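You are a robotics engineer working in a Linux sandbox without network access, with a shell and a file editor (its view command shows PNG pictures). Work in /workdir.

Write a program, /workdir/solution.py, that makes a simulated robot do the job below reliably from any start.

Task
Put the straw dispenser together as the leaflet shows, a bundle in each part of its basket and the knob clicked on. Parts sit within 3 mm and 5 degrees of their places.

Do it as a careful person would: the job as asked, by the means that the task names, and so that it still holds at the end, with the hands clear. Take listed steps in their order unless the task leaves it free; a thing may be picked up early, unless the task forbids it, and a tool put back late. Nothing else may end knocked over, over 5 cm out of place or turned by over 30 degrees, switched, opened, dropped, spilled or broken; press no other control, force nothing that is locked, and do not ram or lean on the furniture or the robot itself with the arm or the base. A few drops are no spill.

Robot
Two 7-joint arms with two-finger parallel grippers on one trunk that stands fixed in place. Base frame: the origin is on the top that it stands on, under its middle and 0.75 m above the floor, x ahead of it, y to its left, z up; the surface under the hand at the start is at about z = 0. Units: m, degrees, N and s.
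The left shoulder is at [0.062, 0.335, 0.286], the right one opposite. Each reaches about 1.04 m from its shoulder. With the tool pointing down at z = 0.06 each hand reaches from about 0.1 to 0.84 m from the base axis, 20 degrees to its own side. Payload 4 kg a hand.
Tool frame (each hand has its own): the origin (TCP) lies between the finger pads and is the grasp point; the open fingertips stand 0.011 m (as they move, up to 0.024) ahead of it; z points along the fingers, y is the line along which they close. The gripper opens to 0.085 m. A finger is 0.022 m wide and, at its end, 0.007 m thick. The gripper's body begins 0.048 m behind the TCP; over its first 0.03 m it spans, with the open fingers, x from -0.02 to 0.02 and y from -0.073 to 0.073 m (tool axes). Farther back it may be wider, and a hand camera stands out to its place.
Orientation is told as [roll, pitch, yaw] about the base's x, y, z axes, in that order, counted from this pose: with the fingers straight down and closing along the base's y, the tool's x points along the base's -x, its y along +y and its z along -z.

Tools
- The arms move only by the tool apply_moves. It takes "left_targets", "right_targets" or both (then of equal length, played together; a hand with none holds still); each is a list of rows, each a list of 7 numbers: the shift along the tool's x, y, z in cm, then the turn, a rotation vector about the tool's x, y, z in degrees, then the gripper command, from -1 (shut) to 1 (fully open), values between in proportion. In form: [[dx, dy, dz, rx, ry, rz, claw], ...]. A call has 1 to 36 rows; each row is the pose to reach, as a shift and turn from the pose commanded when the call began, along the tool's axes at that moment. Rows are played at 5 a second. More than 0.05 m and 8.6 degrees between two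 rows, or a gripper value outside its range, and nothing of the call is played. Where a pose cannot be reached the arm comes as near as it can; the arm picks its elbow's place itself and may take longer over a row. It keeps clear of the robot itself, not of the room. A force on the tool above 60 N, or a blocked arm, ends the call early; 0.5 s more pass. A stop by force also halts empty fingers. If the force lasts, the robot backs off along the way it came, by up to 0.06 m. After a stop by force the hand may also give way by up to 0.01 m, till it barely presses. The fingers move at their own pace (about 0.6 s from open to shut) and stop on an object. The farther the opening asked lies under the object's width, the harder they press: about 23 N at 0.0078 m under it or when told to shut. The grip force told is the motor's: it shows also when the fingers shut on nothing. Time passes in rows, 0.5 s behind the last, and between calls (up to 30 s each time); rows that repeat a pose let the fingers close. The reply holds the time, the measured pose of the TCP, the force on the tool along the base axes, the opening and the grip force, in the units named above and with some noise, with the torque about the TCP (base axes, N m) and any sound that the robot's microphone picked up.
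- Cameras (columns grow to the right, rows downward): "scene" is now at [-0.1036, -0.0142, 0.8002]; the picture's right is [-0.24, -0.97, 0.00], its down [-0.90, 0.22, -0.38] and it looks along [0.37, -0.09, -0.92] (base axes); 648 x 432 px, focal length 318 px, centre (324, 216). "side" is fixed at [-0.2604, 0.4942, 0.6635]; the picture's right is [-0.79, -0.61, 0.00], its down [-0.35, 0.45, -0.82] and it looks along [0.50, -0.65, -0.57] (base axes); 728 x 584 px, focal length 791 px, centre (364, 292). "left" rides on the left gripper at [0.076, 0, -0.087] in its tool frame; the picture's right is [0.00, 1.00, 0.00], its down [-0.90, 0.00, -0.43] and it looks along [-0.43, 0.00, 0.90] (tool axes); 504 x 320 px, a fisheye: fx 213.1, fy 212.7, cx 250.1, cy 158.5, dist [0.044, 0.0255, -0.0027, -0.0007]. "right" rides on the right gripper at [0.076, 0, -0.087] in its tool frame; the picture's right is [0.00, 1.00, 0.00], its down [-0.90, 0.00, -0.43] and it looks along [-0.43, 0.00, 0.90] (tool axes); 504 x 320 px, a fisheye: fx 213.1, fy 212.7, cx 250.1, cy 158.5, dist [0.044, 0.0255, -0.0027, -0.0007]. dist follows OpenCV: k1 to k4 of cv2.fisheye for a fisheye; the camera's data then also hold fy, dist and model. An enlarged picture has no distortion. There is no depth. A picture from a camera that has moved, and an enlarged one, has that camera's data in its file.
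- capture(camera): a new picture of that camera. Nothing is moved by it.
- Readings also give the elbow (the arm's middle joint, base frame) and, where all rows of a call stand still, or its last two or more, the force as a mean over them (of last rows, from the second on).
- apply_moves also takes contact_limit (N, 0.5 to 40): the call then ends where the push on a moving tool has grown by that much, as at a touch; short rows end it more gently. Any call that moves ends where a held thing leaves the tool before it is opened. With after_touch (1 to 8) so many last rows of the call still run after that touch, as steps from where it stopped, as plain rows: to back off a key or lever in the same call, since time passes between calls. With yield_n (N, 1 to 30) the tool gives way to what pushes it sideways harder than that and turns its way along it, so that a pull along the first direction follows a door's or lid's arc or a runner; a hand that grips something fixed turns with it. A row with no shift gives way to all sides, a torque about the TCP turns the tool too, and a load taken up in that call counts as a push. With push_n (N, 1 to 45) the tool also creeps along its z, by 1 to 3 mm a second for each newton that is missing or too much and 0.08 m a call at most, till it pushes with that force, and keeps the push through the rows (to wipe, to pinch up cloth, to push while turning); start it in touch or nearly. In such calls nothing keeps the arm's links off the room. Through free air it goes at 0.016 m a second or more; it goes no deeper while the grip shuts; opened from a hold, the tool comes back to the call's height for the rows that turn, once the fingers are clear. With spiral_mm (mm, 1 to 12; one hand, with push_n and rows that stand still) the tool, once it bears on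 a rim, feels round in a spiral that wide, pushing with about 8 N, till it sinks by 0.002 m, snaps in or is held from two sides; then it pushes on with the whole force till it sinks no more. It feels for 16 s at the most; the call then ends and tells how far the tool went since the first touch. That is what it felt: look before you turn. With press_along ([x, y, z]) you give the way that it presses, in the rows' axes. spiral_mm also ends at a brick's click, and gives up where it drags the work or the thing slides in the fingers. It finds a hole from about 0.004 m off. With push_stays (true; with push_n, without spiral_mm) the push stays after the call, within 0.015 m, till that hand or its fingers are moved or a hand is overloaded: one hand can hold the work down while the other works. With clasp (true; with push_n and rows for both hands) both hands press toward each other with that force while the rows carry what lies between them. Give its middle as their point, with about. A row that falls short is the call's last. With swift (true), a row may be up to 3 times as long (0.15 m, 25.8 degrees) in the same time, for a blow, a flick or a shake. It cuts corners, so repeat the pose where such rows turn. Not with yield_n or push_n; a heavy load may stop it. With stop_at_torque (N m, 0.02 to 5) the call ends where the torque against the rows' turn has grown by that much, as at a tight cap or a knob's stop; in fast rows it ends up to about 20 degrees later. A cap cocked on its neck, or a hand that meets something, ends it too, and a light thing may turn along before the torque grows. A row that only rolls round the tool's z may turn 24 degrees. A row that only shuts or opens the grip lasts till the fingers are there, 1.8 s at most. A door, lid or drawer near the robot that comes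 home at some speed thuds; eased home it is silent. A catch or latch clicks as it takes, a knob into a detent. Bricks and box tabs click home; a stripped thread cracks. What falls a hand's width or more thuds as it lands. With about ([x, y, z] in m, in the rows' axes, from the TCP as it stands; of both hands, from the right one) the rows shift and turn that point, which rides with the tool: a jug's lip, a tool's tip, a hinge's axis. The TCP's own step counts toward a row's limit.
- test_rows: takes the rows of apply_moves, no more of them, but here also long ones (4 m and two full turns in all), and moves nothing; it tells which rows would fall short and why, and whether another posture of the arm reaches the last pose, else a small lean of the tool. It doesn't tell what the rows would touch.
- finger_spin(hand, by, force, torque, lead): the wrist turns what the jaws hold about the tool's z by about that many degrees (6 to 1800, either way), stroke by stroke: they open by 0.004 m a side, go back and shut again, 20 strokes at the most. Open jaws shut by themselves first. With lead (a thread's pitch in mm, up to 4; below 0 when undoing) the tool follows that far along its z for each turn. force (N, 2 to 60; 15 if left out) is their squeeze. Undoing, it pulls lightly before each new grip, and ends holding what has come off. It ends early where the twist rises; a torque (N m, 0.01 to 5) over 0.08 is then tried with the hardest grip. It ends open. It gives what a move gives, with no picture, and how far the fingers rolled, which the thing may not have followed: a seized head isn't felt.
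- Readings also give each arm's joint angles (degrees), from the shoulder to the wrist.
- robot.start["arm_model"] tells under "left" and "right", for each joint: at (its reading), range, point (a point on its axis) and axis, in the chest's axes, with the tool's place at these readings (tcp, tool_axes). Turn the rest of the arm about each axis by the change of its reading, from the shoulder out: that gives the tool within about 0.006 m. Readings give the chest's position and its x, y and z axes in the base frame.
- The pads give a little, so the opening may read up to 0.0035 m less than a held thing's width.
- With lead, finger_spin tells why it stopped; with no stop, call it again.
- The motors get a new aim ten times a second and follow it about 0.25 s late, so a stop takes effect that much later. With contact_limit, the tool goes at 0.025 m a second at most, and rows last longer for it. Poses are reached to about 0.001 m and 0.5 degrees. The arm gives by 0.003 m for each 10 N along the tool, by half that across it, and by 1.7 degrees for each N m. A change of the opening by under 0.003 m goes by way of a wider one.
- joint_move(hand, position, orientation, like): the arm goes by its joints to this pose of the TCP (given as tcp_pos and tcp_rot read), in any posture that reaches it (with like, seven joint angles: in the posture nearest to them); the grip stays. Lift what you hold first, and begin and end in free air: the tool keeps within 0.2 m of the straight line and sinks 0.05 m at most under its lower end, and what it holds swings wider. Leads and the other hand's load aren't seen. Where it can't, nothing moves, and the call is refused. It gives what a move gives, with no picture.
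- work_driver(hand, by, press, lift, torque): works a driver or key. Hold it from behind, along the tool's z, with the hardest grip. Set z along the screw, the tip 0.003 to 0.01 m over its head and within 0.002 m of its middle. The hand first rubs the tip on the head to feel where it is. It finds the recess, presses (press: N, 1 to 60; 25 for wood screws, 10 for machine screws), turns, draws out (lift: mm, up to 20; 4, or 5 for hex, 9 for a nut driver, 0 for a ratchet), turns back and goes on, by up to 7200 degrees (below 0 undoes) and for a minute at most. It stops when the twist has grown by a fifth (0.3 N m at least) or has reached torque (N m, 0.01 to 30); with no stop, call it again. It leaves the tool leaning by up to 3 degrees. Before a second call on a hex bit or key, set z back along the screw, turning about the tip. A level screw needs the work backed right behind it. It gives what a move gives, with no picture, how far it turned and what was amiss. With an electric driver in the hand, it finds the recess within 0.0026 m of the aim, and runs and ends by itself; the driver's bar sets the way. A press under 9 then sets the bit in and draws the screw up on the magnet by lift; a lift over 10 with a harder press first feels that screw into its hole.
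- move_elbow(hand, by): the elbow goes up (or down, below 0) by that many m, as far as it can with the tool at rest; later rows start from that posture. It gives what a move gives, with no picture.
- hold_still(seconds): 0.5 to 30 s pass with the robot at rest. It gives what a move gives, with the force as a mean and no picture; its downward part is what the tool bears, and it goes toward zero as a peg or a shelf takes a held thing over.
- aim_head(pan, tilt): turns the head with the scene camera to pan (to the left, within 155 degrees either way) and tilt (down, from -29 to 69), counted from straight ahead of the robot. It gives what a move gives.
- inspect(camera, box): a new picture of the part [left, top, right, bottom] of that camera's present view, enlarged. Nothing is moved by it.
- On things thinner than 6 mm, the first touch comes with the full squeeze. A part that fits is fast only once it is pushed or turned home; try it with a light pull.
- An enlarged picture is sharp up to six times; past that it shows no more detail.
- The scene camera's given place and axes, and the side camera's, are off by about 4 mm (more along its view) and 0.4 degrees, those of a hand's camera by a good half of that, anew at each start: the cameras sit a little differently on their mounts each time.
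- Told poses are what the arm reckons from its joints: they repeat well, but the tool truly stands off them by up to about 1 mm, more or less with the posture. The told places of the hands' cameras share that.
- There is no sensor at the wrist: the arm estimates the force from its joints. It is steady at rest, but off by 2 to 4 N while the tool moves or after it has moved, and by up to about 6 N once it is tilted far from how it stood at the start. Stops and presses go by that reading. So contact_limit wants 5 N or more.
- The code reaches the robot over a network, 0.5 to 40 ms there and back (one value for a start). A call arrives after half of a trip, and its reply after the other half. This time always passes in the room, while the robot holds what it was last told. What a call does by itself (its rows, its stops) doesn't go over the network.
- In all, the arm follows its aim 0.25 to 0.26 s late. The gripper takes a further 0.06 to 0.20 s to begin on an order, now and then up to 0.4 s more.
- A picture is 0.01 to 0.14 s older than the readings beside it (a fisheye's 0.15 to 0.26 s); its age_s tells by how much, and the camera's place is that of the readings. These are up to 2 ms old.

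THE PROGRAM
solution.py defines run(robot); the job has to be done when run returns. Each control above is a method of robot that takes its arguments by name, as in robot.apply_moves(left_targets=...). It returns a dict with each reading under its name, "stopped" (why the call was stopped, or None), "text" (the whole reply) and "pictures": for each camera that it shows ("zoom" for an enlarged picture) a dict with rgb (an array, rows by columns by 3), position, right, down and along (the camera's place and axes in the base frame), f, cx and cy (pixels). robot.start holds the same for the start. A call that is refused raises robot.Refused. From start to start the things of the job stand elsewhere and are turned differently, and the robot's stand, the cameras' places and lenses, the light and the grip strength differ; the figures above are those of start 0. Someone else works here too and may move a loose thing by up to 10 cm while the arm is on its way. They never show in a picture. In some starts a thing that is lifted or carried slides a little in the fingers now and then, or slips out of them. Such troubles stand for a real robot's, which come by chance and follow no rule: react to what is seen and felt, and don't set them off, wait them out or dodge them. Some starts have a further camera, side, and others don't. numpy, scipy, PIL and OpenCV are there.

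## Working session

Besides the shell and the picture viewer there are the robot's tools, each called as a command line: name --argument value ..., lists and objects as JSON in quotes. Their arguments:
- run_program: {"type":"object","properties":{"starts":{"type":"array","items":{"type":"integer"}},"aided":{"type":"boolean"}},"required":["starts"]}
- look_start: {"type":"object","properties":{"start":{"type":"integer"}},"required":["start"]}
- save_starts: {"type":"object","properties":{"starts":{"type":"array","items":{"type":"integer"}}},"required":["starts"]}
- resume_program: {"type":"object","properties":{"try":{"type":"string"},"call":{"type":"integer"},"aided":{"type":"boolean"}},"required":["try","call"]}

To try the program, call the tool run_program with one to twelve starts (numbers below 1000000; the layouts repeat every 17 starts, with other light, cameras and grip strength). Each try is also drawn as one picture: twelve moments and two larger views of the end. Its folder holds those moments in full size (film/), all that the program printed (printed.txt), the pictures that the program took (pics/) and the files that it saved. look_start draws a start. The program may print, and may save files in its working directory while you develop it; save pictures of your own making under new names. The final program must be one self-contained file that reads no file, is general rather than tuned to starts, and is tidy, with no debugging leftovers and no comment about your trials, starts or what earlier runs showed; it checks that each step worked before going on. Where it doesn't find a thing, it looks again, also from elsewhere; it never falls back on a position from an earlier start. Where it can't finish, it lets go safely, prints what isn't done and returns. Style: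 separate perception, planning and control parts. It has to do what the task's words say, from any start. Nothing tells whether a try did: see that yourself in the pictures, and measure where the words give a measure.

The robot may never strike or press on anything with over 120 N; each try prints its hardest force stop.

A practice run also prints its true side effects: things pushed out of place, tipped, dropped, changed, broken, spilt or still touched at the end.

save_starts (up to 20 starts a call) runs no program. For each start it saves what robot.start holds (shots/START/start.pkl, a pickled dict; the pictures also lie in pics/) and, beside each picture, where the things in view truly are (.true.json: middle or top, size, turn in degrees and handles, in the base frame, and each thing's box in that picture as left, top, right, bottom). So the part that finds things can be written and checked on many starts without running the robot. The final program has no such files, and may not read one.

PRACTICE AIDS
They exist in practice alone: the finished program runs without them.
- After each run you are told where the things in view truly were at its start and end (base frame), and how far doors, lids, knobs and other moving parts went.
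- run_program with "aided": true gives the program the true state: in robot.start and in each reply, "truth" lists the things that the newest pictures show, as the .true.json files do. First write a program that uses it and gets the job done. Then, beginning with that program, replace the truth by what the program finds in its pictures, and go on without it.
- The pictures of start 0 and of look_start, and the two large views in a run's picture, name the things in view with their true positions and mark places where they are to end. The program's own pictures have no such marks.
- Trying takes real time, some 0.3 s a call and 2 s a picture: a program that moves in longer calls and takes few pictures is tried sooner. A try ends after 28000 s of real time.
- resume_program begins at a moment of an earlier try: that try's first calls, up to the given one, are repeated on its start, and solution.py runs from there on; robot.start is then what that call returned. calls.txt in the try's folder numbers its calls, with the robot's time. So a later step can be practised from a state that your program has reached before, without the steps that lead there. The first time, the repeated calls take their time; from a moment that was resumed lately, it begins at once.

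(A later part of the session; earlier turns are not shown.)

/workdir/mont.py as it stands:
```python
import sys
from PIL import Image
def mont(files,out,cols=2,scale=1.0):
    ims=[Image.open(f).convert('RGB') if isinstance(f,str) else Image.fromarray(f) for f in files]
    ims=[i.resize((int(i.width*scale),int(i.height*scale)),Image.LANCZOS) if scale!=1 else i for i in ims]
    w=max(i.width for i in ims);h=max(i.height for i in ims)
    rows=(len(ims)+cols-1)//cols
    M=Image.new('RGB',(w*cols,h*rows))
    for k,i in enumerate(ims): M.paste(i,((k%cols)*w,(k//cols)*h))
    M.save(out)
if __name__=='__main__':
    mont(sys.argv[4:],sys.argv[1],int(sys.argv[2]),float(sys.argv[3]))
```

```bash
cd /workdir && ls && wc -l src/*.py && cat src/30_find.py
```

```text
build.sh
dev
mont.py
pics
runs
shots
solution.py
src
src_022
src_024
start0
tmp
    61 src/00_head.py
   212 src/10_view.py
   158 src/20_shape.py
   351 src/30_find.py
   545 src/40_plan.py
   180 src/50_control.py
   491 src/60_job.py
  1998 total


# ---- Finding things ------------------------------------------------------------------------------------

SEARCH_STEP = 3 * MM
BOARD_TOP = 0.008


def upright(point):
    return Place(np.asarray(point, float), UP)


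def flipped(shape, place):
    return Place(shape.top(place), -place.axis)


def encloses(shape, place, points, margin=2 * MM):
    """Which points lie in the cylinder round a part."""
    height = (points - place.base) @ place.axis
    radius = np.linalg.norm(np.cross(points - place.base, place.axis), axis=-1)
    return (radius < shape.radius + margin) & (height > -margin) & (height < shape.height + margin)


def colour_hint(shape, views):
    """For each cell of the counter, from 0 to 1, how well the colours suit this part: red for straws, and
    for the knob a dark spot that is bluer than the ground round it."""
    cells = level_grid(SEARCH_STEP)
    if shape is BUNDLE:
        shares = [over_views(views, points, lambda view: view.sample(np.float32(view.red()), points))
                  for points in (cells + level * UP for level in (0.01, 0.03, 0.05, 0.09))]
        return 1.0 * ndimage.binary_dilation(np.max(shares, axis=0) > 0.45, iterations=8)
    if shape is KNOB:
        def ring(image, radius):
            """For each cell, the value that three quarters of a ring round it stay under."""
            around = [ndimage.shift(image, radius / SEARCH_STEP * heading(azimuth)[:2], order=1, mode='nearest')
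                      for azimuth in range(0, 360, 30)]
            return np.sort(around, axis=0)[8]

        def dark_blue_spot(view):
            smooth = cv2.GaussianBlur(np.log(view.rgb + np.float32(8)), (0, 0), 1)
            _, green, blue = cv2.split(view.sample(smooth, centres))
            blueness = cv2.GaussianBlur(blue - green, (0, 0), 1.5)
            counter = np.percentile(green[view.shows(centres, above_fingers=True)], 35)
            return np.clip(blueness - ring(blueness, 0.021), -0.02, 0.1) * (ring(green, 0.009) < counter + 0.45)

        centres = cells + 0.015 * UP
        strength = ndimage.maximum_filter(over_views(views, centres, dark_blue_spot), 3)
        return np.minimum(strength / 0.05, 1) * (strength > 0.015)
    return np.ones(cells.shape[:2])


def over_views(views, points, measure):
    """The mean of a measure over those views that show each point."""
    shown = np.array([view.shows(points, above_fingers=True) for view in views])
    return np.sum(shown * [measure(view) for view in views], axis=0) / np.maximum(shown.sum(axis=0), 1)


def changed_cells(before, after):
    """The cells of the counter at which two views from one place differ by more than their exposure."""
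    cells = level_grid(SEARCH_STEP, 0.012)
    old, new = (view.sample(cv2.GaussianBlur(np.log(view.rgb + np.float32(10)), (0, 0), 2), cells)
                for view in (before, after))
    change = np.uint8(np.clip(128 + 100 * (new - old), 0, 255))
    change = cv2.absdiff(change, cv2.medianBlur(change, 51)).max(axis=2)
    return ndimage.binary_dilation(cv2.GaussianBlur(change, (0, 0), 2) > 15, iterations=5)


def at_points(cells, points):
    """The values that the search cells have under these points."""
    index = (np.reshape(points, (-1, 3))[:, :2] - np.array(WORK_AREA)[:, 0]) / SEARCH_STEP
    return ndimage.map_coordinates(np.float32(cells), index.T, order=1).reshape(np.shape(points)[:-1])


def resting_axes(shape, tilts, step):
    """Axes at these tilts, all round, between which the part's ends move by about a step."""
    counts = 1 + np.int32(np.pi * np.hypot(shape.height, 2 * shape.radius) * np.sin(np.radians(tilts)) / step)
    return [heading(360 * k / count, tilt) for tilt, count in zip(tilts, counts) for k in range(count)]


def sweep(shape, view, tilts, weights, keep=40):
    """Tries a shape at rest on the cells with a weight, in one view. Returns the middles and axes of the best peaks."""
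    cells = level_grid(SEARCH_STEP)
    tried = (weights > 0) & view.shows(cells, margin=-0.1)
    best, middles, axes = np.full(tried.shape, -1.0), cells.copy(), np.zeros(cells.shape)
    for axis in resting_axes(shape, tilts, 9 * MM):
        raised = cells + shape.resting(axis, BOARD_TOP / 2) * UP
        scores = np.full(tried.shape, -1.0)
        scores[tried] = likeness(shape, [view], raised[tried], np.tile(axis, (tried.sum(), 1)), 1.7 * MM, 4)
        better = scores > best
        best[better], middles[better], axes[better] = scores[better], raised[better], axis
    peaks = (best == ndimage.maximum_filter(best, 5)) & (best > 0.1)
    order = np.argsort(-(best * weights)[peaks])[:keep]
    return middles[peaks][order], axes[peaks][order]


def nearness(point, points):
    """How far to trust places for a thing that stood at a point, and that someone may have shifted."""
    return np.interp(np.linalg.norm((points - point)[..., :2], axis=-1), [0.01, 0.03, 0.15, 0.16], [1, 0.75, 0.75, 0])


def best_fits(shape, views, middles, axes, count, weights=1.0):
    """Fits a shape from the likeliest few of the given places. Yields (place, likeness)."""
    for i in np.argsort(-weights * likeness(shape, views, middles, axes, 2.5 * MM, 2))[:count]:
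        start = shape.around(middles[i], axes[i])
        yield fit(shape, views, start, np.diag([2, 2, 4]) * MM, 5 * axes_around(start.axis).T[:2],
                  blur=2.5 * MM, finest=0.8 * MM, rounds=8)


def find_stuck(shape, views, low, high):
    """The likeliest place of a part that has stuck on its way down from one point to another, with its likeness."""
    across = np.arange(-15, 15.1, 3) * MM
    bases = low + grid(across, across, np.arange(0, high[2] - low[2] + 6 * MM, 6 * MM))
    axes = np.array(resting_axes(shape, [0, 8, 16, 24], 9 * MM))
    middles = (bases[:, None] + 0.5 * shape.height * axes).reshape(-1, 3)
    axes = np.tile(axes, (len(bases), 1))
    leads = np.argsort(-likeness(shape, views[:1], middles, axes, 1.7 * MM, 4))[:1000]
    return max(best_fits(shape, views, middles[leads], axes[leads], 4), key=lambda entry: entry[1])


def search(shape, tilts, views, trust, wanted=1):
    """The likeliest places of a part on the counter, as (place, score), the best first. Trust tells for points,
    from 0 to 1, whether its middle may be there. The search widens from upright places in the first view
    to any tilt in any view, till it is content."""
    hint = colour_hint(shape, views)
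    weights = hint * trust(level_grid(SEARCH_STEP, 0.012))
    stages = ((views[:1], [0], 0.45), (views[:1], tilts, 0.34), (views[1:], [0], 0.34), (views[1:], tilts, 1.0))
    found = []
    for leads, tried_tilts, enough in stages:
        for lead in leads:
            middles, axes = sweep(shape, lead, tried_tilts, weights)
            for place, score in best_fits(shape, views, middles, axes, 2 + 2 * wanted, at_points(weights, middles)):
                middle = shape.middle(place)
                weight = trust(middle) * at_points(hint, middle)
                if score > 0.18 and weight > 0 and middle[2] > shape.resting(place.axis, -5 * MM):
                    found.append((place, score * weight))
        ranked, found = sorted(found, key=lambda entry: -entry[1]), []
        for place, score in ranked:
            core = place.base + np.linspace(0, shape.height, 7)[:, None] * place.axis
            if not any(encloses(shape, other, core, 6 * MM).any() for other, _ in found):
                found.append((place, score))
        if len(found) >= wanted and found[wanted - 1][1] > enough:
            break
    for view in views:
        view.edge_fields.clear()    # they take much memory
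    return found[:wanted]


def aligned(shape, views, place):
    """The views, each shifted by the little that its told place is off, so that they agree on the part."""
    fits = (fit(shape, [view], place, 0.7 * MM * view.across(place.base), blur=1.2 * MM, rounds=6) for view in views)
    return [view.shifted(place.base - seen.base) for view, (seen, _) in zip(views, fits)]


def likely_turns(shape, tilts, views, middle, count=4):
    """The axes at which a squat part near this point suits the views best, each view at its own best shift."""
    axes = np.array(resting_axes(shape, [0, *tilts], 3 * MM))
    offsets = grid(*[np.arange(-6, 6.1, 1.5) * MM] * 2)
    scores = np.zeros(len(axes))
    for view in views:
        middles = middle + offsets @ view.across(middle)
        scores += [likeness(shape, [view], middles, np.tile(axis, (len(middles), 1)), MM, 2).max() for axis in axes]
    chosen = []
    for axis in axes[np.argsort(-scores)]:
        if all(abs(axis @ other) < 0.94 for other in chosen):
            chosen.append(axis)
    return chosen[:count]


def pin_down(shape, tilts, views, place):
    """The exact place of a part from close views and a guess, with its likeness."""
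    def loosely(start):
        swings = axes_around(start.axis).T[:2]
        start, _ = fit(shape, views, start, 3 * MM * np.eye(3), 4 * swings, blur=3 * MM, finest=MM, rounds=10)
        agreeing = aligned(shape, views, start)
        best = fit(shape, agreeing, start, 0.6 * MM * np.eye(3), 2 * swings, blur=MM, finest=shape.detail, rounds=10)
        return *best, agreeing

    middles = shape.middle(place) + grid(*[np.arange(-21, 21.1, 3) * MM] * 2, [0.0])
    middle = middles[np.argmax(likeness(shape, views, middles, np.tile(place.axis, (len(middles), 1)), 2 * MM, 2))]
    starts = [place, shape.around(middle, place.axis)]
    if shape.height < 3 * shape.radius:
        middle = shape.middle(place)
        starts += [shape.around(middle, axis) for axis in likely_turns(shape, tilts, views, middle)]
    place, score, views = max(map(loosely, starts), key=lambda entry: entry[1])
    other, other_score, _ = loosely(flipped(shape, place))
    if shape is KNOB:
        reverse = (hole_contrast(views, flipped(shape, place)), other_score) > (hole_contrast(views, place), score)
    elif shape is BUNDLE or shape is not LID and abs(place.axis[2]) > 0.7:
        reverse = place.axis[2] < 0
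    else:
        reverse = other_score > score * (1 + 0.15 * place.axis[2])
    place, score = (other, other_score) if reverse else (place, score)
    if angle_between(place.axis, UP) < 8:
        stood = shape.around(shape.middle(place), UP)
        stood, stood_score = fit(shape, views, stood, 0.7 * MM * np.eye(3), blur=MM, finest=shape.detail, rounds=8)
        if stood_score > 0.9 * score:
            return stood, stood_score
    return place, score


def hole_contrast(views, place):
    """How much sharper the base of a knob so placed is at the hole's rim than on the face round it. A plain
    face gives about 1, and an end that no view shows is taken as halfway to a hole."""
    outward = np.array([heading(azimuth) for azimuth in range(0, 360, 10)]) @ axes_around(place.axis).T
    points = place.base + np.arange(3.2, 8.1, 0.2)[:, None, None] * MM * outward
    ratios = []
    for view in views:
        if angle_between(unit(view.origin - place.base), -place.axis) < 78 and view.shows(place.base):
            face = view.sample(cv2.GaussianBlur(view.rgb.astype(np.float32), (0, 0), 1.2), points)
            steps = np.linalg.norm(face[3:] - face[:-3], axis=2)
            ratios.append(np.median(steps[:11].max(axis=0)) / np.median(steps[11:].max(axis=0) + 0.3))
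    return np.mean(ratios) if ratios else 2.0


def line_support(views, lines, poses, blur):
    """How well the views show these straight lines when they are set down at each (x, y, yaw)."""
    lines = np.asarray(lines, float)
    along = lines[:, 1] - lines[:, 0]
    counts = np.ceil(60 * np.linalg.norm(along, axis=1) / np.linalg.norm(along, axis=1).sum()).astype(int)
    points = np.concatenate([a + (np.arange(n)[:, None] + 0.5) / n * d for (a, _), d, n in zip(lines, along, counts)])
    tangents = np.repeat(unit(along), counts, axis=0)
    total, count = np.zeros(len(poses)), np.zeros(len(poses))
    for batch in np.array_split(np.arange(len(poses)), 1 + len(poses) // 4000):
        yaws = turn(poses[batch, 2:] * UP).transpose(0, 2, 1)
        placed = np.float32(points @ yaws + (poses[batch] * [1, 1, 0])[:, None])
        for view in views:
            support, seen = view.support(placed, np.float32(tangents @ yaws), 'colour', blur)
            total[batch] += support.mean(axis=1)
            count[batch] += seen.mean(axis=1)
    return total / np.maximum(count, 0.9)


def find_lines(views, lines, poses):
    """The (x, y, yaw) near one of the given ones at which a rigid set of lines suits the views best."""
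    leads = poses[np.argsort(-line_support(views[:1], lines, poses, 3 * MM))[:300]]
    start = leads[np.argmax(line_support(views, lines, leads, 3 * MM))]
    offset, score = climb(lambda x, blur: line_support(views, lines, start + x, blur), [3 * MM, 3 * MM, 1.0],
                          np.geomspace(3 * MM, 0.7 * MM, 8))
    return start + offset if score > 0.2 else None


def rectangle(middle, half):
    corners = np.array([[-1, -1, 0], [1, -1, 0], [1, 1, 0], [-1, 1, 0]]) * [*half, 0] + middle
    return list(zip(corners, np.roll(corners, -1, axis=0)))


BOARD_HALF, BLOCK_HALF, BLOCK_TOP = (0.085, 0.135), (0.02, 0.078), (0.048, 0.048, 0.04)
LEAFLET_HALF_WIDTH, LEAFLET_RISE = 0.21, np.array([0.19, 0.0, 0.265])


def find_board(views):
    """The (x, y, yaw) of the board, whose block holds the bundles."""
    cells = level_grid(5 * MM, BOARD_TOP)
    wood = ndimage.binary_opening(views[0].sample(np.float32(ground_masks(views[0])[1]), cells) > 0.5, iterations=2)
    labels, count = ndimage.label(wood)
    if count == 0:
        return None
    x, y, _ = cells[labels == 1 + np.argmax(np.bincount(labels[wood] - 1))].mean(axis=0)
    near = np.arange(-0.03, 0.031, 0.005)
    lines = rectangle([0, 0, BOARD_TOP], BOARD_HALF) + rectangle(BLOCK_TOP, BLOCK_HALF)
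    return find_lines(views, lines, grid(x + near, y + near, np.arange(-180, 180, 2.0)))


def find_leaflet(views):
    """The (x, y, yaw) of the middle of the leaflet's lower edge."""
    left, right = np.array([[0, LEAFLET_HALF_WIDTH, 0], [0, -LEAFLET_HALF_WIDTH, 0]])
    lines = [(left, right), (left, left + 0.6 * LEAFLET_RISE), (right, right + 0.6 * LEAFLET_RISE)]
    poses = grid(np.arange(0.22, 0.58, 0.006), np.arange(-0.3, 0.3, 0.006), np.arange(-30, 31, 2.0))
    return find_lines(views, lines, poses)


CLUTTER_STEP, CLUTTER_TOP = 0.01, 0.16


def bare_ground(views, step, margin):
    """For each view, the cells of the counter's plane in which it shows the board or the counter. Other things
    have the counter's colour too, so a second view must show the same grain there."""
    def smooth(image):
        return cv2.GaussianBlur(image, (0, 0), 0.007 / step)

    points = level_grid(step, margin=margin)
    textures = [np.clip(counter_texture(view, points, step)[0], -0.04, 0.04) for view in views]
    energies = [smooth(texture ** 2) + 1e-6 for texture in textures]
    for i, view in enumerate(views):
        agreement = np.max([smooth(textures[i] * textures[j]) / np.sqrt(energies[i] * energies[j])
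                            for j in range(len(views)) if j != i], axis=0)
        counter, wood = (view.sample(np.float32(mask), points) > 0.5 for mask in ground_masks(view))
        counter &= ndimage.binary_erosion(agreement > 0.5, iterations=4)
        yield view.shows(points, above_fingers=True) & ndimage.binary_opening(wood | counter, iterations=2)


def clutter_heights(views, known, step=2 * MM, margin=0.12):
    """For each cell of the counter, how high something stands there that is neither ground nor known."""
    cells, corner = level_grid(CLUTTER_STEP), np.array(WORK_AREA)[:, 0] - margin
    levels = np.arange(0, CLUTTER_TOP, CLUTTER_STEP)
    points = cells[:, :, None] + levels[:, None] * UP
    free = np.broadcast_to(known(cells)[..., None], points.shape[:3]).copy()
    for view, bare in zip(views, bare_ground(views, step, margin)):
        behind = (view.on_level(view.pixels(points))[..., :2] - corner) / step
        is_bare = ndimage.map_coordinates(bare, np.moveaxis(behind, -1, 0), order=0)
        free |= is_bare & view.shows(points, above_fingers=True)
    heights = CLUTTER_STEP * np.cumprod(~free, axis=2).sum(axis=2)
    return ndimage.grey_dilation(ndimage.grey_erosion(heights, 5), 9)


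def divider_azimuth(view, rim):
    """The direction of one of the basket's three dividers, given the middle of the basket's rim."""
    walls = [[heading(a) * r + heading(a + 90) * side for r in (5 * MM, 22 * MM)]
             for a in (0, 120, 240) for side in (-0.6 * MM, 0.6 * MM)]
    poses = grid([rim[0]], [rim[1]], np.arange(0, 120, 1.0))
    scores = line_support([view], np.array(walls) + rim * UP, poses, 0.6 * MM)
    return poses[np.argmax(scores), 2], scores.max()


def find_straw_ends(view, guess):
    """The middle of an upright bundle's top, near the guess or higher, from the mouths of its seven straws."""
    outward = np.array([heading(azimuth) for azimuth in range(0, 360, 36)])
    straws = np.array([np.zeros(3), *(5.27 * MM * heading(azimuth) for azimuth in range(0, 360, 60))])
    points, tangents = (straws[:, None] + 2.45 * MM * outward).reshape(-1, 3), np.tile(np.cross(UP, outward), (7, 1))
    toward_camera = (view.origin - guess) / (view.origin - guess)[2]

    def middles(x):
        return guess + x[:, :3] @ [[1, 0, 0], [0, 1, 0], toward_camera]

    def score(x, blur):
        yaws = turn(x[:, 3:] * UP).transpose(0, 2, 1)
        placed = np.float32(points @ yaws + middles(x)[:, None])
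        return view.support(placed, np.float32(tangents @ yaws), 'colour', blur)[0].mean(axis=1)

    across = np.arange(-9, 9.1, 1.0) * MM
    trials = grid(across, across, [0, 0.017, 0.034], np.arange(0, 60, 10.0))
    start = trials[np.argmax(score(trials, 0.5 * MM))]
    offset, best = climb(lambda x, blur: score(start + x, blur), [0.5 * MM, 0.5 * MM, 6 * MM, 4],
                         np.geomspace(0.5 * MM, 0.2 * MM, 8))
    return middles((start + offset)[None])[0], best


def find_held(shape, view, guess, tool):
    """The place of a part in the fingers. The pads fix it across; along them it may have slid or swung."""
    x, y, z = tool.axes.T
    shifts = np.array([x, 0.4 * y, z]) * MM
    offsets = grid(np.arange(-6, 7, 2.0) * MM, np.arange(-8, 25, 2.0) * MM, np.arange(-30, 31, 2.0))
    swings = Rotation.from_rotvec(offsets[:, 2:] * y, degrees=True)
    middles = tool.point + swings.apply(shape.middle(guess) - tool.point) + offsets[:, :2] @ [x, z]
    axes = swings.apply(guess.axis)
    best = np.argmax(likeness(shape, [view], middles, axes, 1.2 * MM, 3))
    moved = shape.around(middles[best], axes[best])
    trials = ((guess, (), 1.0), (guess, (y, 0.4 * x), 0.93), (moved, (y, 0.4 * x), 0.85))
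    results = [(fit(shape, [view], start, shifts, turns, blur=1.2 * MM, finest=shape.detail), trust)
               for start, turns, trust in trials]
    return max(results, key=lambda entry: entry[0][1] * entry[1])[0]
```

```bash
cd /workdir && cat tmp/t37.py && cat dev/load.py && cat dev/ed.py && cat build.sh
```

```text
exec(open('dev/load.py').read())
H=[]
for f in sorted(glob.glob('runs/01[6-9]*/dump.pkl')+glob.glob('runs/02*/dump.pkl')):
    try: P=pickle.load(open(f,'rb'))
    except Exception: continue
    log=[l.split() for l in open(f[:-8]+'log.txt')]; grips=[int(l[1]) for l in log if len(l)>4 and l[4]=='grip']
    last=None
    for d in P:
        if d['tag']!='held': continue
        tool=S.Pose(*d['tool']); T=[t for t in d['truth'] if t['name'].endswith(d['shape'])]
        if not T: continue
        t=min(T,key=lambda t:np.linalg.norm(t['centre']-tool.point)); g=max(c for c in grips if c<=d['call'])
        if g!=last: first=S.in_tool(tool,S.Place(*d['guess'])); last=g
        H.append(dict(run=f[5:-9],call=d['call'],grip=g,shape=d['shape'],view=d['views'][0],tool=tuple(tool),first=tuple(first),guess=d['guess'],place=d['place'],score=d['score'],truth=np.array(t['centre']),tilt=t['tilt']))
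pickle.dump(H,open('tmp/held.pkl','wb')); print(len(H))
for n,sh in SH().items():
    E=[]
    for h in H:
        if h['shape']!=n: continue
        tool=S.Pose(*h['tool']); tr=(h['truth']-tool.point)@tool.axes
        E.append(np.r_[tr-sh.middle(S.Place(*h['first'])),tr-sh.middle(S.in_tool(tool,S.Place(*h['place'])))]*1000)
        if np.linalg.norm(E[-1][:3])>3: print('  ',h['run'],h['call'],n,'true slide',E[-1][:3].round(1),'fit off',E[-1][3:].round(1),'slant %.0f'%np.degrees(np.arctan2(h['first'][1][0],-h['first'][1][2])),'%.2f'%h['score'])
    if E: print(n,len(E),'prior |err| p50/p90/p98',np.percentile(np.abs(E),[50,90,98],axis=0)[:,:3].T.round(1).tolist(),'fit',np.percentile(np.abs(E),[50,90,98],axis=0)[:,3:].T.round(1).tolist())
import sys,glob,pickle,time,numpy as np
sys.path.insert(0,'/workdir')
from mont import mont
np.set_printoptions(precision=2,suppress=True,linewidth=170)
import types
S=types.ModuleType('S'); sys.modules['S']=S
exec(compile(''.join(open(f).read() for f in sorted(glob.glob('/workdir/src/*.py'))),'S','exec'),S.__dict__)
def survey(o):
    V=[v for v in o['views'] if v['tag']=='survey']
    return [S.View('scene',S.stitch([v for v in V if v['cam']=='scene']))]+[S.View(v['cam'],v) for v in V if v['cam']!='scene']

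import cv2
from scipy.spatial.transform import Rotation as Rot
SH=lambda:{'foot':S.FOOT,'jar':S.JAR,'basket':S.BASKET,'bundle':S.BUNDLE,'lid':S.LID,'knob':S.KNOB}
def draw(view,shape,place,col=(0,255,0),img=None,sc=1):
    img=cv2.resize(view.rgb,None,fx=sc,fy=sc,interpolation=cv2.INTER_CUBIC) if img is None else img
    P,_=shape.edges(view.origin,shape.middle(place)[None],place.axis[None])
    for u in view.pixels(P[0]): cv2.circle(img,tuple(np.int32(np.round(((u+0.5)*sc-0.5)*16))),14,col,-1,cv2.LINE_AA,4)
    return img
def crop(view,shape,place,size=400,pad=1.15,extra=(),gain=1.0):
    P,_=shape.edges(view.origin,shape.middle(place)[None],place.axis[None]); u=view.pixels(P[0])
    c=(u.min(0)+u.max(0))/2; h=np.ptp(u,axis=0).max()/2*pad; sc=size/2/h
    M=np.array([[sc,0,size/2-sc*c[0]],[0,sc,size/2-sc*c[1]]])
    img=cv2.warpAffine(np.uint8(np.clip(view.rgb*float(gain),0,255)),M,(size,size),flags=cv2.INTER_CUBIC)
    for sh,pl,col in [(shape,place,(0,255,0)),*extra]:
        P,_=sh.edges(view.origin,sh.middle(pl)[None],pl.axis[None])
        for q in view.pixels(P[0])@M[:,:2].T+M[:,2]: cv2.circle(img,tuple(np.int32(np.round(q*16))),12,col,-1,cv2.LINE_AA,4)
    return img
def tile(ims,cols,out='/workdir/tmp/a.png'):
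    ims=list(ims)
    while len(ims)%cols: ims.append(ims[0]*0)
    cv2.imwrite(out,np.vstack([np.hstack(ims[i:i+cols]) for i in range(0,len(ims),cols)])[...,::-1])

def unraw(r):
    v=S.View.__new__(S.View); v.camera=r['camera']; v.rgb=cv2.imdecode(r['jpg'],1); v.focal=r['focal']; v.centre=r['centre']
    v.origin=v.told_origin=r['origin']; v.axes=v.told_axes=r['axes']; v.edge_fields={}
    return v
def dump(run):
    D=pickle.load(open(glob.glob('/workdir/runs/%s*/dump.pkl'%run)[0],'rb'))
    for d in D: d['views']=[unraw(r) for r in d['views']]
    return D
def offline(run,k=0,start=0):
    """a Job whose room comes from survey k of a run (cached)"""
    import os
    job=S.Job(types.SimpleNamespace(start=pickle.load(open('/workdir/shots/%d/start.pkl'%start,'rb'))))
    f='/workdir/tmp/room_%s_%d.pkl'%(run,k)
    if not os.path.exists(f):
        V=[d for d in dump(run) if d['tag']=='survey'][k]['views']; job.first_sight=V[0]; job.take_stock(V)
        H=S.clutter_heights(V,S.partial(job.room.taken,margin=0.012))
        pickle.dump(dict(parts=[tuple(p.place) if p.place else None for p in job.parts],foot=tuple(job.room.foot),board=S.find_board(V),leaflet=S.find_leaflet(V),H=H),open(f,'wb'))
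    o=pickle.load(open(f,'rb')); job.room.furnish(o['board'],o['leaflet']); job.room.set_clutter(o['H']); job.room.foot=S.Place(*o['foot'])
    for p,q in zip(job.parts,o['parts']): p.place=S.Place(*q) if q else None
    job.H=o['H']; job.empty=[job.room.foot.base+0.013*S.heading(a) for a in (0,120,240)]
    return job
def plan_map(job,clouds=(),out='/workdir/tmp/a.png',sc=1000):
    """top view: x up, y left"""
    H=job.H; img=cv2.applyColorMap(np.uint8(np.clip(H/0.16,0,1)*255),cv2.COLORMAP_BONE); img=cv2.resize(img,None,fx=sc/100,fy=sc/100,interpolation=cv2.INTER_NEAREST)
    px=lambda p:(int((p[1]+0.485)*sc),int((p[0]+0.085)*sc))
    for s,p in job.room.solids():
        for q in s.skin(p,0.004): cv2.circle(img,px(q),1,(0,255,0),-1)
    for pts in clouds:
        for q in pts[np.argsort(-pts[:,2])]: cv2.circle(img,px(q),1,(0,int(np.clip(q[2]/0.16,0,1)*255),255),-1)
    cv2.imwrite(out,img[::-1,::-1])
def sub(p,*pairs):
    p='/workdir/'+p; s=open(p).read()
    for a,b in pairs:
        assert s.count(a)==1,(p,a,s.count(a))
        s=s.replace(a,b)
    open(p,'w').write(s)
def between(p,a,b,new):
    p='/workdir/'+p; s=open(p).read()
    i=s.index(a); j=s.index(b,i) if b else len(s)
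    open(p,'w').write(s[:i]+new+s[j:])
#!/bin/sh
# ./build.sh [debug]: solution.py from src/*.py
cd /workdir; cat src/*.py > solution.py; [ "$1" = debug ] && cat dev/debug.py >> solution.py; python3 -c "import ast;ast.parse(open('solution.py').read())" && wc -l solution.py
```

```bash
cd /workdir && cat src/00_head.py src/20_shape.py
```

```text
"""Puts the straw dispenser together: jar into foot, basket into jar, three bundles, lid, knob.

The file has four parts. PERCEPTION fits models of the parts to the edges in pictures and maps what
else stands about. PLANNING picks hands, grasps and free paths. CONTROL drives the arms and cameras.
THE JOB strings these together, checks each step and repeats it where it did not work.
Lengths are in metres and angles in degrees, unless a name says otherwise.
"""
import copy
import heapq
from collections import namedtuple
from contextlib import suppress
from dataclasses import dataclass, field
from functools import cached_property, lru_cache, partial
from itertools import dropwhile, groupby, islice, product

import cv2
import numpy as np
from scipy import ndimage
from scipy.optimize import least_squares
from scipy.spatial.transform import Rotation

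MM = 0.001
UP = np.array([0.0, 0.0, 1.0])
HANDS = ('left', 'right')

Place = namedtuple('Place', 'base axis')    # of a part: the middle of its underside, and its own "up"
Pose = namedtuple('Pose', 'point axes')     # of a tool: the TCP, and its x, y and z as columns


def unit(v):
    return v / np.maximum(np.linalg.norm(v, axis=-1, keepdims=True), 1e-12)


def turn(rotation_vector):
    return Rotation.from_rotvec(rotation_vector, degrees=True).as_matrix()


def angle_between(a, b):
    return np.degrees(np.arccos(np.clip(np.dot(a, b), -1.0, 1.0)))


def heading(azimuth, tilt=90.0):
    """The unit vector that leans by tilt from the vertical toward the azimuth."""
    a, t = np.radians([azimuth, tilt])
    return np.array([np.sin(t) * np.cos(a), np.sin(t) * np.sin(a), np.cos(t)])


def axes_around(axis):
    """Right-handed axes, as columns, of which the last is the given one."""
    x = unit(np.cross([0.0, 1.0, 0.0] if abs(axis[1]) < 0.9 else [1.0, 0.0, 0.0], axis))
    return np.column_stack([x, np.cross(axis, x), axis])


def grid(*ranges):
    return np.stack(np.meshgrid(*ranges, indexing='ij'), axis=-1).reshape(-1, len(ranges))


def apart(a, b):
    """The distance between two points as seen from above."""
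    return float(np.hypot(a[0] - b[0], a[1] - b[1]))


# ---- The parts: solids of revolution, fitted to the edges in pictures ---------------------------------

class Shape:
    """The profile goes round the section as (radius, height, crease), in mm. The crease tells how well
    that circle shows where it is not on the outline."""
    CELL, RIM, POINTS = 0.25 * MM, 0.03, 160

    def __init__(self, profile, outline=1.0, clear=False, channel='colour', blank=(0, 0)):
        self.corners = np.array(profile, float)[:, :2] * MM
        self.creases = np.array(profile, float)[:, 2]
        self.radius, self.height = self.corners.max(axis=0)
        self.outline, self.clear, self.channel, self.blank = outline, clear, channel, np.array(blank) * MM
        self.detail = (0.7 if channel == 'red' else 0.25) * MM      # how closely the profile suits the real edges
        self.contours = {}
        extent = np.array([self.height + 2 * self.RIM, self.radius + self.RIM])
        section = np.zeros(np.int32(extent / self.CELL), np.uint8)
        cv2.fillPoly(section, [np.int32(np.round((self.corners + [0, self.RIM]) / self.CELL))], 1)
        outside, inside = map(ndimage.distance_transform_edt, (1 - section, section))
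        self.distances = self.CELL * (outside - inside)

    def middle(self, place):
        return place.base + 0.5 * self.height * place.axis

    def top(self, place):
        return place.base + self.height * place.axis

    def around(self, middle, axis):
        return Place(middle - 0.5 * self.height * axis, axis)

    def distance(self, place, points):
        """How far the points lie outside the part, up to about RIM."""
        offsets = points - place.base
        height = offsets @ place.axis
        radius = np.sqrt(np.maximum(np.einsum('...i,...i', offsets, offsets) - height ** 2, 0))
        cells = [np.clip(v / self.CELL + 0.5, 0, n - 1).astype(int)
                 for v, n in zip((height + self.RIM, radius), self.distances.shape)]
        return self.distances[tuple(cells)]

    def resting(self, axis, ground):
        """The height of the part's middle when it rests on level ground with this axis."""
        across = np.sqrt(max(1 - axis[2] ** 2, 0))
        return ground + np.max(self.corners[:, 0] * across - (self.corners[:, 1] - self.height / 2) * axis[2])

    def skin(self, place, step=6 * MM):
        """Points all over the part's surface."""
        rings = [a + (b - a) * s for a, b in zip(self.corners, np.roll(self.corners, -1, axis=0))
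                 for s in np.arange(0, 1, step / max(np.linalg.norm(b - a), step))]
        local = [[r * np.cos(a), r * np.sin(a), z] for r, z in rings
                 for a in np.linspace(0, 2 * np.pi, 1 + int(2 * np.pi * r / step), endpoint=False)]
        return place.base + np.array(local) @ axes_around(place.axis).T

    def contour(self, slant, octave):
        """Points and tangents of the edges seen by a camera in the part's own x-z plane."""
        if (slant, octave) not in self.contours:
            eye = 2.0 ** (octave / 4) * heading(0, slant) + [0, 0, self.height / 2]
            points, tangents, weights = map(np.concatenate, zip(*self.circles(eye), *self.flanks(eye)))
            rays = unit(eye - points)
            weights = weights * np.linalg.norm(np.cross(rays, tangents), axis=1)
            weights[(points[:, 2] > self.blank[0]) & (points[:, 2] < self.blank[1])] = 0
            if not self.clear:
                steps = np.geomspace(0.5 * MM, np.hypot(self.height, 2 * self.radius), 50)[:, None, None]
                hidden = self.distance(Place(np.zeros(3), UP), points + steps * rays).min(axis=0) < -2.5 * self.CELL
                weights[hidden] = 0
            chosen = np.searchsorted(np.cumsum(weights), (np.arange(self.POINTS) + 0.5) / self.POINTS * weights.sum())
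            self.contours[slant, octave] = np.float32([points[chosen], tangents[chosen]])
        return self.contours[slant, octave]

    def circles(self, eye, count=120):
        angles = (np.arange(count) + 0.5) * 2 * np.pi / count
        outward = np.column_stack([np.cos(angles), np.sin(angles), np.zeros(count)])
        sides = self.corners - np.roll(self.corners, 1, axis=0)
        next_sides = np.roll(sides, -1, axis=0)
        for (radius, height), crease, before, after in zip(self.corners, self.creases, sides, next_sides):
            points = radius * outward + height * UP
            facing = [np.sum((eye - points) * (rise * outward - run * UP), axis=1) > 0 for run, rise in (before, after)]
            weights = np.maximum(crease, self.outline * (facing[0] != facing[1]) * (not self.clear))
            yield points, np.cross(UP, outward), weights * 2 * np.pi * radius / count

    def flanks(self, eye, count=30):
        shares = (np.arange(count)[:, None] + 0.5) / count
        for (r0, z0), (r1, z1) in zip(self.corners, np.roll(self.corners, -1, axis=0)):
            if z1 > z0 and max(r0, r1) > 0:
                cosine = (r0 + (eye[2] - z0) * (r1 - r0) / (z1 - z0)) / max(eye[0], 1e-6)
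                for sine in np.sqrt(1 - cosine ** 2) * np.array([1, -1]) if abs(cosine) < 1 else ():
                    start, end = np.array([[r0 * cosine, r0 * sine, z0], [r1 * cosine, r1 * sine, z1]])
                    yield (start + shares * (end - start), np.tile(unit(end - start), (count, 1)),
                           np.full(count, self.outline * np.linalg.norm(end - start) / count))

    def edges(self, eye, middles, axes, stride=1):
        """The contours for many places at once, in the base frame."""
        toward = eye - middles
        distance = np.linalg.norm(toward, axis=1)
        slants = np.degrees(np.arccos(np.clip(np.sum(toward * axes, axis=1) / distance, -1, 1)))
        keys = np.round(slants / 2).astype(int) * 100 + np.round(4 * np.log2(distance)).astype(int) + 50
        kinds, index = np.unique(keys, return_inverse=True)
        local = np.array([self.contour(2 * (k // 100), k % 100 - 50)[:, ::stride] for k in kinds])[index]
        y = unit(np.cross(axes, toward) + 1e-9)
        frames = np.float32(np.stack([np.cross(y, axes), y, axes], axis=1))
        return np.float32(middles - 0.5 * self.height * axes)[:, None] + local[:, 0] @ frames, local[:, 1] @ frames


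def likeness(shape, views, middles, axes, blur, stride=1):
    """For each place, the share of the shape's edges that the views show: 1 at best, about 0 by chance."""
    total, count = np.zeros(len(middles)), np.zeros(len(middles))
    for view in views:
        near = np.flatnonzero(view.shows(middles, margin=-0.3))
        for batch in np.array_split(near, 1 + len(near) // 4000) if len(near) else ():
            points, tangents = shape.edges(view.origin, middles[batch], axes[batch], stride)
            support, seen = view.support(points, tangents, shape.channel, blur)
            total[batch] += support.mean(axis=1)
            count[batch] += seen.mean(axis=1)
    return total / np.maximum(count, 0.7 * min(len(views), 2))


def climb(score, spread, blurs, samples=80):
    """Seeks the offsets, of about this spread, with the best score, while the blur is made finer."""
    random = np.random.default_rng(0)
    spread = np.asarray(spread, float)
    mean, cover = np.zeros(len(spread)), np.eye(len(spread))
    ranks = np.log(samples / 5 + 0.5) - np.log(np.arange(1, samples // 5 + 1))
    for blur in blurs:
        steps = random.standard_normal((samples // 2, len(spread))) @ np.linalg.cholesky(cover).T
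        steps = np.concatenate([steps, -steps])
        best = steps[np.argsort(-score((mean + steps) * spread, blur))[:len(ranks)]]
        mean = mean + ranks @ best / ranks.sum()
        cover = 0.25 * cover + 0.75 * (best.T * ranks) @ best / ranks.sum() + 1e-9 * np.eye(len(spread))
    return mean * spread, float(score(mean[None] * spread, blurs[-1])[0])


def fit(shape, views, place, shifts, turns=(), blur=2 * MM, finest=0.3 * MM, rounds=14):
    """Shifts and turns a shape about its middle to suit the views. Shifts and turns are vectors that
    give both a freedom and its likely size. Returns the place and its likeness."""
    shifts, turns = np.reshape(shifts, (-1, 3)), np.reshape(turns, (-1, 3))

    def moved(offsets):
        swing = Rotation.from_rotvec(offsets[:, len(shifts):] @ turns, degrees=True)
        return shape.middle(place) + offsets[:, :len(shifts)] @ shifts, swing.apply(place.axis)

    blurs = np.maximum(np.geomspace(blur, finest / 2, rounds), finest)
    offsets, score = climb(lambda x, b: likeness(shape, views, *moved(x), b, 2 if b > 1.5 * finest else 1),
                           np.ones(len(shifts) + len(turns)), blurs)
    (middle,), (axis,) = moved(offsets[None])
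    return shape.around(middle, axis), score


FOOT = Shape([(0, 0, 0), (50, 0, 0.2), (50, 8, 1), (30.5, 22, 1), (28.5, 20, 0.3), (28.5, 8, 0.5), (0, 8, 0)],
             outline=0.25)
JAR = Shape([(0, 0, 0), (28, 0, 0.5), (28, 118, 1), (25.8, 118, 1), (25, 116, 0), (25, 4, 1), (0, 4, 0)], clear=True)
BASKET = Shape([(0, 0, 0), (24.5, 0, 0.1), (24.5, 36, 1), (23, 36, 1), (23, 2, 0), (3, 2, 0), (3, 150.5, 0),
                (1.8, 152, 1), (0, 152, 0)], outline=0.6)
BUNDLE = Shape([(0, 0, 0), (7.9, 0, 0), (7.9, 39, 1), (7.9, 63, 1), (7.9, 102, 0), (0, 102, 0)],
               channel='red', blank=(39.1, 62.9))
LID = Shape([(3.6, 0, 1), (24.5, 0, 0.3), (24.5, 6, 0), (28, 6, 0.2), (28, 14, 1), (18, 19.5, 0), (3.6, 21.7, 2)],
            outline=0.3)
KNOB = Shape([(0, 12, 0), (3, 12, 0), (3, 2, 0), (4.5, 0, 1), (8.8, 0, 1), (12, 4, 0.1), (12, 16.2, 0.1), (9, 22, 1),
              (0, 22.7, 0)])
JAR_RIM = Shape([(28, 0, 0), (28, 2, 1), (25.8, 2, 1), (25, 0, 0)], outline=0, clear=True)
```

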